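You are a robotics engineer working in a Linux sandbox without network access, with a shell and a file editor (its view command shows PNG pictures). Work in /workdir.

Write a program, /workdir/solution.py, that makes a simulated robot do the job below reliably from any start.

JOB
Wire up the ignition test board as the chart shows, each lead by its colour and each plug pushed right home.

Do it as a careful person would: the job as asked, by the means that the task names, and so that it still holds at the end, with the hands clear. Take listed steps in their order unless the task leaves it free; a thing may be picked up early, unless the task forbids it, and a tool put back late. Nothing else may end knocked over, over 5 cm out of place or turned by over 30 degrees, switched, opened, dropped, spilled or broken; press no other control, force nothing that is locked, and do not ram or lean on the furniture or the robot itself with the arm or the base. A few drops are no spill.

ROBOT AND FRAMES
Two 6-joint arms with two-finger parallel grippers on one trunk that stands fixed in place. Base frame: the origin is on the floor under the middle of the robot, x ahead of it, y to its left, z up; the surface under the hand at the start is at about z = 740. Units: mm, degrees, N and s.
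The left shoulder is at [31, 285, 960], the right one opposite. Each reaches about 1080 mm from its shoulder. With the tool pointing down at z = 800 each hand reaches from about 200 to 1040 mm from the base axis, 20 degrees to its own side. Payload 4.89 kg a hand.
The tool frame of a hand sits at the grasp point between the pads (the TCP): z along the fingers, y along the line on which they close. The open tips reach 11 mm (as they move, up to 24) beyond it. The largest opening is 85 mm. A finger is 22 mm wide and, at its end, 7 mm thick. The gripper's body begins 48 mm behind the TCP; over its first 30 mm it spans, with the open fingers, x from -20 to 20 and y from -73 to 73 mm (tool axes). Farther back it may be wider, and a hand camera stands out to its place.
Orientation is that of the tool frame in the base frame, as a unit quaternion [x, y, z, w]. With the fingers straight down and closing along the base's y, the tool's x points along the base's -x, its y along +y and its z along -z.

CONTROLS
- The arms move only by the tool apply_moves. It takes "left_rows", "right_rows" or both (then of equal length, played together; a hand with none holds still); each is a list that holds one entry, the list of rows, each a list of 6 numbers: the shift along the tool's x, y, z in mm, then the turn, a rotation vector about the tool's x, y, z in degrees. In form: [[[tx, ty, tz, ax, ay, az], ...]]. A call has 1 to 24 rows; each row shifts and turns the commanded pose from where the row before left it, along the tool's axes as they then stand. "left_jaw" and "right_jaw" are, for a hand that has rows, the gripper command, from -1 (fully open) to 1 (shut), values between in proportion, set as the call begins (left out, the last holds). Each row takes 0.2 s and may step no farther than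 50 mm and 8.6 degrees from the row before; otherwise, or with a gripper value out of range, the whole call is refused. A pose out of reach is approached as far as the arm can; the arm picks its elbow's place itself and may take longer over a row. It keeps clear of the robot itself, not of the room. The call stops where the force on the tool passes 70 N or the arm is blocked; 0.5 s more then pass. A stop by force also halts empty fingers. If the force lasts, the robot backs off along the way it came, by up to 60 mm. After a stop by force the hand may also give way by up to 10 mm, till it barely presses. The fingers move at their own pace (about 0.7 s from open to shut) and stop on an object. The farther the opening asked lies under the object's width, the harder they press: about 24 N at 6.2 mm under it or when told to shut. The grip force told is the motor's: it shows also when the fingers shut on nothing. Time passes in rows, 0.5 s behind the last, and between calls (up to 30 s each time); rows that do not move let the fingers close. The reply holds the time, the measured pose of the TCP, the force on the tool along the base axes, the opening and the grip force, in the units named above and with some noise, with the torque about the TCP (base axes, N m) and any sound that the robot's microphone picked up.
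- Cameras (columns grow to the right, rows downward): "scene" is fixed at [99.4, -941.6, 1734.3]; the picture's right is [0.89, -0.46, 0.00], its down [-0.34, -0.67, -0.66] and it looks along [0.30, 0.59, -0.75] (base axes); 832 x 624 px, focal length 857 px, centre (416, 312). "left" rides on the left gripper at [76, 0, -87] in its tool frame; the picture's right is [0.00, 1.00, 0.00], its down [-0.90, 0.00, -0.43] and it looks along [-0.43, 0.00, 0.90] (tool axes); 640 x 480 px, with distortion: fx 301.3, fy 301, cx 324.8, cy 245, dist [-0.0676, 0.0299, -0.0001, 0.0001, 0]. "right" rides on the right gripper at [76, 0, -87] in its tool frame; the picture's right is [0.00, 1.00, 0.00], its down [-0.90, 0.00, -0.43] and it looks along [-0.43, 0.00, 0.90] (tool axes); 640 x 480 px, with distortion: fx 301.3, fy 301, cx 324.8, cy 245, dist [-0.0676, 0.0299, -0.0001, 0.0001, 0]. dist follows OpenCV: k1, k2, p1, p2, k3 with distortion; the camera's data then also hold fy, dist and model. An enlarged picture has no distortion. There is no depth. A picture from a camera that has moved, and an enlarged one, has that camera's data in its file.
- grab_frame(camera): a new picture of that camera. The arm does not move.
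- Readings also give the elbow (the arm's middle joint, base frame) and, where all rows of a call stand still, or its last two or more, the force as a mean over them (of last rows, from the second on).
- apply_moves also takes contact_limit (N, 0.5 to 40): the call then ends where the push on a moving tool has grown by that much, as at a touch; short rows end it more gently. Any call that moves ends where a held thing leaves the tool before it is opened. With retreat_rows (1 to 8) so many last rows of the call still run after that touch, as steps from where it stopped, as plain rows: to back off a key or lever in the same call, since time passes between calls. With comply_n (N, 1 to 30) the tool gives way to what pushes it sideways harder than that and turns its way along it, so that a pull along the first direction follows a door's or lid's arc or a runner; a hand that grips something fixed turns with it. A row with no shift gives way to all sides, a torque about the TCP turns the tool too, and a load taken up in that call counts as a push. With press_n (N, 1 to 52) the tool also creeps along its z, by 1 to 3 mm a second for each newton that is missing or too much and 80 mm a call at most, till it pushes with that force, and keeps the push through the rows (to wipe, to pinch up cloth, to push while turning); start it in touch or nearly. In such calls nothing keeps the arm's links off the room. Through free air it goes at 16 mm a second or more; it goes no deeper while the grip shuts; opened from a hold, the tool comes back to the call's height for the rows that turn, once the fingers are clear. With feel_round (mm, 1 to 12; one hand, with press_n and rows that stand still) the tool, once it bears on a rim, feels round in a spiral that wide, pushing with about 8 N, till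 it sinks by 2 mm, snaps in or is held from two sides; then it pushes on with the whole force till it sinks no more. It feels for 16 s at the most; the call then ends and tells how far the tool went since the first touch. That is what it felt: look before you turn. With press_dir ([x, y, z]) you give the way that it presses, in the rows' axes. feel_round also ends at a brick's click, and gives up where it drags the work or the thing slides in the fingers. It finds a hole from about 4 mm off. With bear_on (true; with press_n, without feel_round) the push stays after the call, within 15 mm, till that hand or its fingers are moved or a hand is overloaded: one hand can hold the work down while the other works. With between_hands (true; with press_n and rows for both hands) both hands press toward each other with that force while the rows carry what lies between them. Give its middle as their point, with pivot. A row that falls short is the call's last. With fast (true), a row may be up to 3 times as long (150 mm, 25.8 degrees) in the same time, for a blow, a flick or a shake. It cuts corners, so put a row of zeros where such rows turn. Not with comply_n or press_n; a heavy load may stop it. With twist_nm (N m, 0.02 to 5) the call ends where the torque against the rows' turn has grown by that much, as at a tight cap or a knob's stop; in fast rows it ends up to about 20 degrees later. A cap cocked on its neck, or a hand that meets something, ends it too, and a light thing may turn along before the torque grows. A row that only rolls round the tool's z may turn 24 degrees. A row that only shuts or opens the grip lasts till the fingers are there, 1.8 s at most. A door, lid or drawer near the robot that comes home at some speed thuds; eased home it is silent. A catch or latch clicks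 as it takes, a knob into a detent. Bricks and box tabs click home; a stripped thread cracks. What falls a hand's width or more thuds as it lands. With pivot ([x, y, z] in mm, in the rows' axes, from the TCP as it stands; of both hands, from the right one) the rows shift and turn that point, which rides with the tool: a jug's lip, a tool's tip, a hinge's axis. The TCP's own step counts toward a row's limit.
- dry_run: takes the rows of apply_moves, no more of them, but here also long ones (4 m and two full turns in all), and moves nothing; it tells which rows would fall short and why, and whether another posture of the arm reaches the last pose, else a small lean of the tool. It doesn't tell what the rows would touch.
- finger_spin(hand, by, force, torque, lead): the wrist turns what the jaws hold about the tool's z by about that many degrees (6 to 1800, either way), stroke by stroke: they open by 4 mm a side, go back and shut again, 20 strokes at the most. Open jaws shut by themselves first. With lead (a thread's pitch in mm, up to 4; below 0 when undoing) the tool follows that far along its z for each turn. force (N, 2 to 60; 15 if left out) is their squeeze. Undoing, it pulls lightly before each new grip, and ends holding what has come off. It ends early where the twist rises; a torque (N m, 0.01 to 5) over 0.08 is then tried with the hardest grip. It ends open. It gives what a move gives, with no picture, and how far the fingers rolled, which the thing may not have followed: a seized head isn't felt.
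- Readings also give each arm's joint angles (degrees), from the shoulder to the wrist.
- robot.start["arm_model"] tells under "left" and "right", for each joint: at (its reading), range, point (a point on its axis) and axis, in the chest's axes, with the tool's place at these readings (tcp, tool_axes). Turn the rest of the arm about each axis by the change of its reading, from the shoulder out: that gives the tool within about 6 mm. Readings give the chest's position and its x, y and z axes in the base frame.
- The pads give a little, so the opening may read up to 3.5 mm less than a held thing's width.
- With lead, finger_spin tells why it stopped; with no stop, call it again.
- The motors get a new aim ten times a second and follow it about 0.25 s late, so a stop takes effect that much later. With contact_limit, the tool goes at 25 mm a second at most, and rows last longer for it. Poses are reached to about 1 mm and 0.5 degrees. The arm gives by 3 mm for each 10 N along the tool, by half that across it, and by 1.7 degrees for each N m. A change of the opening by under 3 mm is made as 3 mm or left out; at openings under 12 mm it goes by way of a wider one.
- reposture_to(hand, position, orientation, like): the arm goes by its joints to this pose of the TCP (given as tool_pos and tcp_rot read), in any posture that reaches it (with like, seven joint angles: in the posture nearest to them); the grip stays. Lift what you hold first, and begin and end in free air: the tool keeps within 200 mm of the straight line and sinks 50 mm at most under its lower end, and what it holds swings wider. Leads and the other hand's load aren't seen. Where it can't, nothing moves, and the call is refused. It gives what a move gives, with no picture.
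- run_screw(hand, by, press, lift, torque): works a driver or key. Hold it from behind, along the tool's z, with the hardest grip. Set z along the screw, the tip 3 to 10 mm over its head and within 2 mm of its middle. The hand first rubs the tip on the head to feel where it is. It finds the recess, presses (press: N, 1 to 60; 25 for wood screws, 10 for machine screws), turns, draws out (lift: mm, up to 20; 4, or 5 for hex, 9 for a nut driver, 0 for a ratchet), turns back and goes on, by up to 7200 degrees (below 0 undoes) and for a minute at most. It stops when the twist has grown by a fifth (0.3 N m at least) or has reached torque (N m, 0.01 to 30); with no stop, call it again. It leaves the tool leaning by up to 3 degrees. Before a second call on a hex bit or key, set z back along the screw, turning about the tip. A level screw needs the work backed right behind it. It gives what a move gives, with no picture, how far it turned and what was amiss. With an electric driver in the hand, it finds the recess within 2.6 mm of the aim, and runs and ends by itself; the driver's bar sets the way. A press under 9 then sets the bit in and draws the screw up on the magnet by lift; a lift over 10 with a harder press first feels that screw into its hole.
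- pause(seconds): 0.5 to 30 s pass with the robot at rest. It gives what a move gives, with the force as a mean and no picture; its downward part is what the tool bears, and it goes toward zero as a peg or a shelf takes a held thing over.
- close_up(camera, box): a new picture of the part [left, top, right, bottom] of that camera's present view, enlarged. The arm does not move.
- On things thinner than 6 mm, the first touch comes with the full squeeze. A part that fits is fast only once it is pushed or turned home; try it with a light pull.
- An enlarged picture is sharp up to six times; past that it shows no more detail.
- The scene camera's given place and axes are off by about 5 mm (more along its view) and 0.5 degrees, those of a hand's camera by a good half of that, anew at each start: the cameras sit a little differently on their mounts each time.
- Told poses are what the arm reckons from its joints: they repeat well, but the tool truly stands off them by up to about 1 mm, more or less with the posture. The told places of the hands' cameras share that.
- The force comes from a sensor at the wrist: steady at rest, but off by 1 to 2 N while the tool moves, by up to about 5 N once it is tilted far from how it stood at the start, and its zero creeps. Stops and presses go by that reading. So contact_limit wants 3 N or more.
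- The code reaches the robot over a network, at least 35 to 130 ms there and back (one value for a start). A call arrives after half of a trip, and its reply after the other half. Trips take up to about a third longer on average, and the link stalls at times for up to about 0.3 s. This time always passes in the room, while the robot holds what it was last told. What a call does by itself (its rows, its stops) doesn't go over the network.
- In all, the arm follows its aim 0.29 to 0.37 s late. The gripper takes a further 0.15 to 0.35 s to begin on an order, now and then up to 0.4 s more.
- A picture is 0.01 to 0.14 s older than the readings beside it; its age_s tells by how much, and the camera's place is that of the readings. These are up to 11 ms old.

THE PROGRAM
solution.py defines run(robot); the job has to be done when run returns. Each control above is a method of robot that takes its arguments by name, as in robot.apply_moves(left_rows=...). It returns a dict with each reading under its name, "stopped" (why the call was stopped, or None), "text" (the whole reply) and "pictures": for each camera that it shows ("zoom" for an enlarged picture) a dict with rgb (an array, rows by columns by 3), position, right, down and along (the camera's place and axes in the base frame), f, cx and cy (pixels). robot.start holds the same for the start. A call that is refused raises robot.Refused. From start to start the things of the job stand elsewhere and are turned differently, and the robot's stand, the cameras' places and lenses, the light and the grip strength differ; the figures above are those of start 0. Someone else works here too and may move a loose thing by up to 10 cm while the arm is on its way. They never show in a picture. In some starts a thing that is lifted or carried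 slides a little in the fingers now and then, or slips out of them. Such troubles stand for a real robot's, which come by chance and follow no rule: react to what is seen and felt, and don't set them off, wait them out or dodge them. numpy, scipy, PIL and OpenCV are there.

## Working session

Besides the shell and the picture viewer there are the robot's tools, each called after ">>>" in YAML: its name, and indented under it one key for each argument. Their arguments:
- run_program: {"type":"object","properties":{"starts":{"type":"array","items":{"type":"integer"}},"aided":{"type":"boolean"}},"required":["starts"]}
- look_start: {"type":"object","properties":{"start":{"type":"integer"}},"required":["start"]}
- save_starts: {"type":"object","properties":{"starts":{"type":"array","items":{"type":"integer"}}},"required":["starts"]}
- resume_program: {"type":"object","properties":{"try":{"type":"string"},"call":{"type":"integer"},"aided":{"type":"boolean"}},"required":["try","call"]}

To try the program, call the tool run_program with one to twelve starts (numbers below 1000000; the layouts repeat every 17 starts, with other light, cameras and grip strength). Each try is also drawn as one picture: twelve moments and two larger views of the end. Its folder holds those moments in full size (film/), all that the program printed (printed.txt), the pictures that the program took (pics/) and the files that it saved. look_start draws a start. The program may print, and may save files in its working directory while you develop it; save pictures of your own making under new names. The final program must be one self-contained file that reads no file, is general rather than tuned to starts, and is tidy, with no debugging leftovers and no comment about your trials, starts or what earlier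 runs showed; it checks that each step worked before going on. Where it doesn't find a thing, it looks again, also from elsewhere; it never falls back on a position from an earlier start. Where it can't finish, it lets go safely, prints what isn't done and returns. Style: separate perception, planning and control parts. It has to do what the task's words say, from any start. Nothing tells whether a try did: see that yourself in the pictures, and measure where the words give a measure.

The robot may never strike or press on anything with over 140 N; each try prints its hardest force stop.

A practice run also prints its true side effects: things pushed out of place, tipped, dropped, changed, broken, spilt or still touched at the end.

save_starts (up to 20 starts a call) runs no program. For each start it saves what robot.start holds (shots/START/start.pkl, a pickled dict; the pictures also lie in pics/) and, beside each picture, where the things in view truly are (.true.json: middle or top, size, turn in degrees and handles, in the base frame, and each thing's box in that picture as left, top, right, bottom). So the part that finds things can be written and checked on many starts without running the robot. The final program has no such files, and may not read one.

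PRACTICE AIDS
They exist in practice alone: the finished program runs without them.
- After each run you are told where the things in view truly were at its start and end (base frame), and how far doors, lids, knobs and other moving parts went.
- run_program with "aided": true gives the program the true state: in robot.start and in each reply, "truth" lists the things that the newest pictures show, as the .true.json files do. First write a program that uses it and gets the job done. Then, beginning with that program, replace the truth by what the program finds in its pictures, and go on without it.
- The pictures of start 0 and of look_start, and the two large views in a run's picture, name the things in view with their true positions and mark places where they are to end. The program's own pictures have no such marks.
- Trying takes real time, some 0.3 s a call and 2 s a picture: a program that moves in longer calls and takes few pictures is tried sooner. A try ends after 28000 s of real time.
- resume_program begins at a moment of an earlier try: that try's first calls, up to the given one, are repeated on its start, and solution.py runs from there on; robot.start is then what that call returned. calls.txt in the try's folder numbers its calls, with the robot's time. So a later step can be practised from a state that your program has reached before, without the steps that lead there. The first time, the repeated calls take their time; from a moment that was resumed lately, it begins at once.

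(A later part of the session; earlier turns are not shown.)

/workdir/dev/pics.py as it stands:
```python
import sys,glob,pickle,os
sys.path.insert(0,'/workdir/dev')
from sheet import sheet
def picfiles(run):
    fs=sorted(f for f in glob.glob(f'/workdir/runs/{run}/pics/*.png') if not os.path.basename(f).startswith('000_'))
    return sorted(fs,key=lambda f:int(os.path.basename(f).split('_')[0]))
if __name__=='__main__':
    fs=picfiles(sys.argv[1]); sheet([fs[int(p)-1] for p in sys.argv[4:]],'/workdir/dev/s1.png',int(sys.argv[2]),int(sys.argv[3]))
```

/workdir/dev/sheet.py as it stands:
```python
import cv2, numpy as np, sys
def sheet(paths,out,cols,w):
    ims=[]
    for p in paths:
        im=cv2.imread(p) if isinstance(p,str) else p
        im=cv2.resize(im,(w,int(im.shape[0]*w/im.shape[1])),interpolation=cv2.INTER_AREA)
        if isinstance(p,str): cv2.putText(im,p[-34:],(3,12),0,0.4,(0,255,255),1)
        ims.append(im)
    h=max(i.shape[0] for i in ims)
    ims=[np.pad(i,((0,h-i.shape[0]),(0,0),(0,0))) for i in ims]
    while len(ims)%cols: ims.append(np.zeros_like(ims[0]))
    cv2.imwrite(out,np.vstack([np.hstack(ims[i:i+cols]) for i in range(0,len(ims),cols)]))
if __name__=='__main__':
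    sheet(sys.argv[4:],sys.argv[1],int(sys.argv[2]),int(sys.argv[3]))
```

```bash
cd /workdir && python - <<'EOF'
import sys; sys.path.insert(0,'dev')
from pics import picfiles
from sheet import sheet
sel=[]
for run,idx in (('026_start10089',(38,40,42,43)),('026_start7086',(76,80,81,83)),('026_start9088',(90,92,94,96)),('026_start4083',(64,65,66,68))):
    f=picfiles(run); sel+=[f[i-1] for i in idx]
sheet(sel,'dev/s1.png',4,400)
for run,a,b in (('026_start10089',42,43),('026_start7086',81,82),('026_start9088',94,95),('026_start4083',66,67)):
    k=0; out=[]; t0=None
    for l in open(f'runs/{run}/calls.txt'):
        l=l.split()
        if l[3] in('grab_frame','close_up'): k+=1
        if k==a:
            t=float(l[1])
            if t0 is not None: out.append(round(t-t0,1))
            t0=t
    print(run,'durations of moves after the last close-up:',out)
EOF
```

```text
026_start10089 durations of moves after the last close-up: [0.9, 1.5, 3.1, 1.5, 1.5, 3.3]
026_start7086 durations of moves after the last close-up: [0.9, 1.5, 1.6, 1.6, 1.5, 2.5]
026_start9088 durations of moves after the last close-up: [1.7, 1.5, 2.4, 2.4, 1.1, 1.6, 10.8, 1.5, 1.6, 3.4]
026_start4083 durations of moves after the last close-up: [1.8, 1.4, 2.4, 2.1, 1.0, 1.6, 5.5, 1.4, 1.6, 4.4]
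```

View /workdir/dev/s1.png

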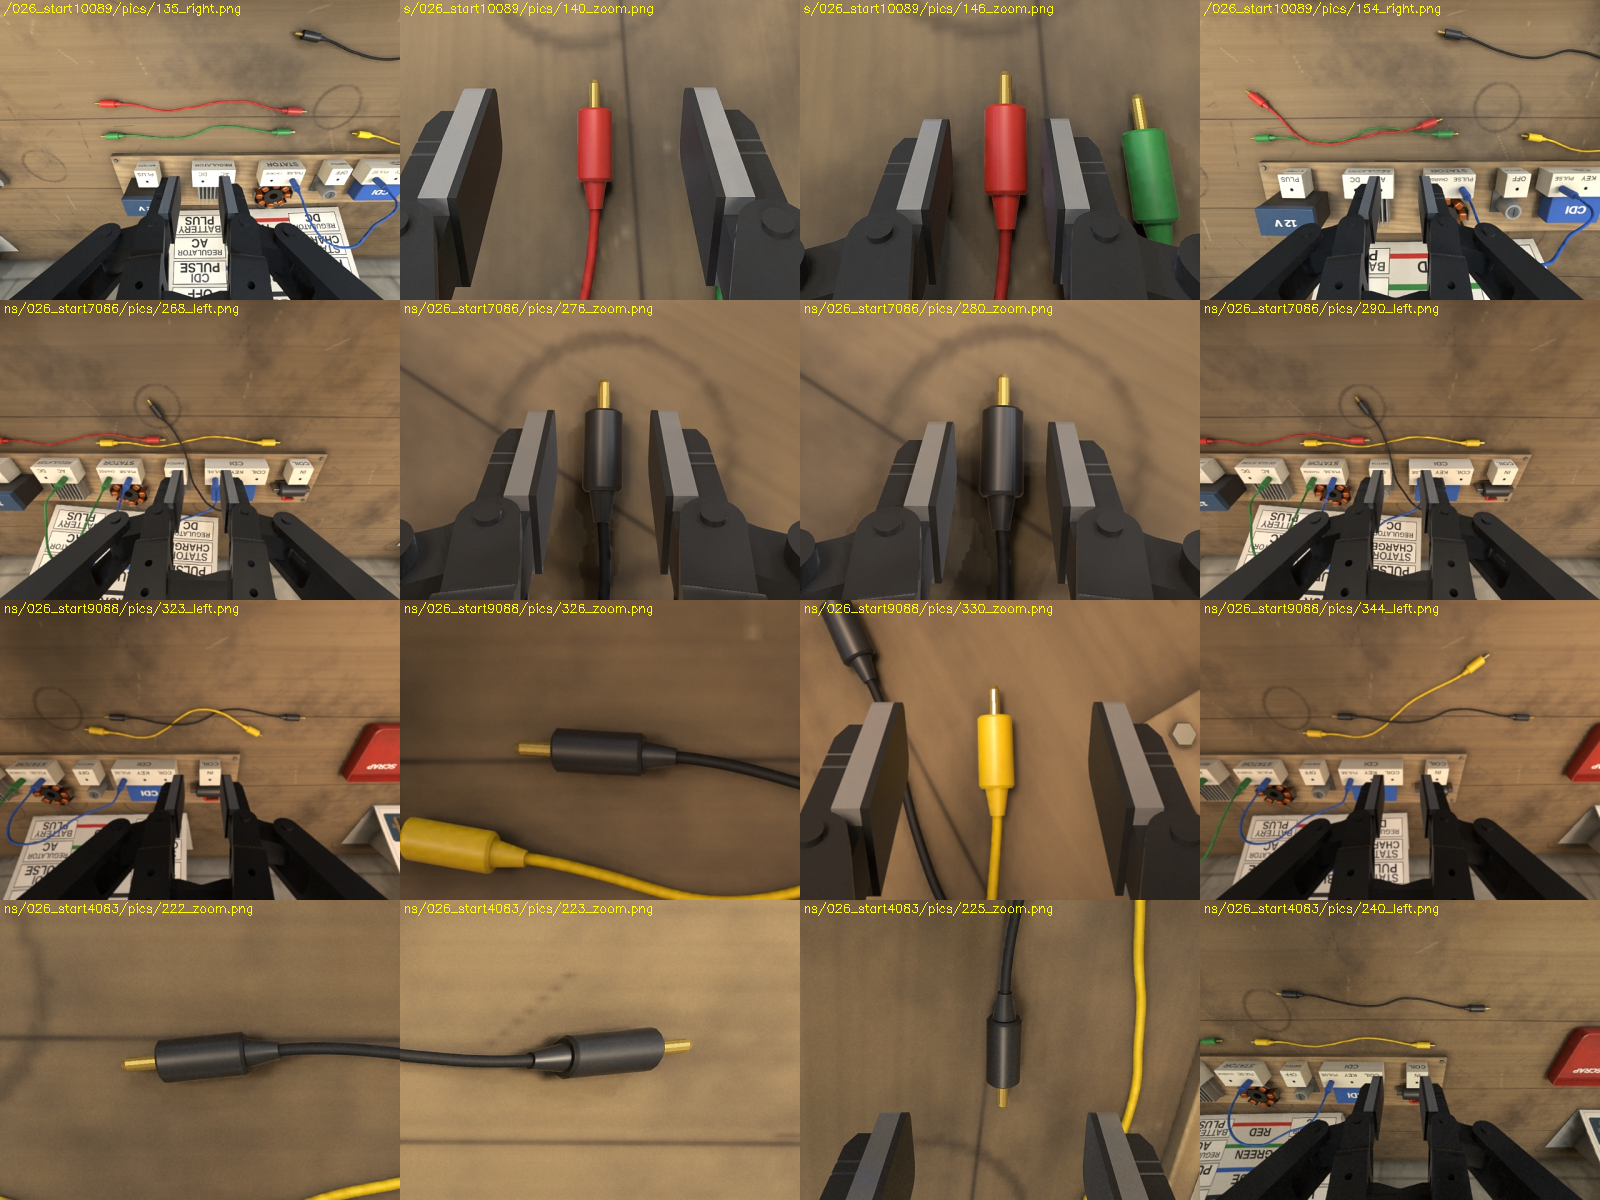

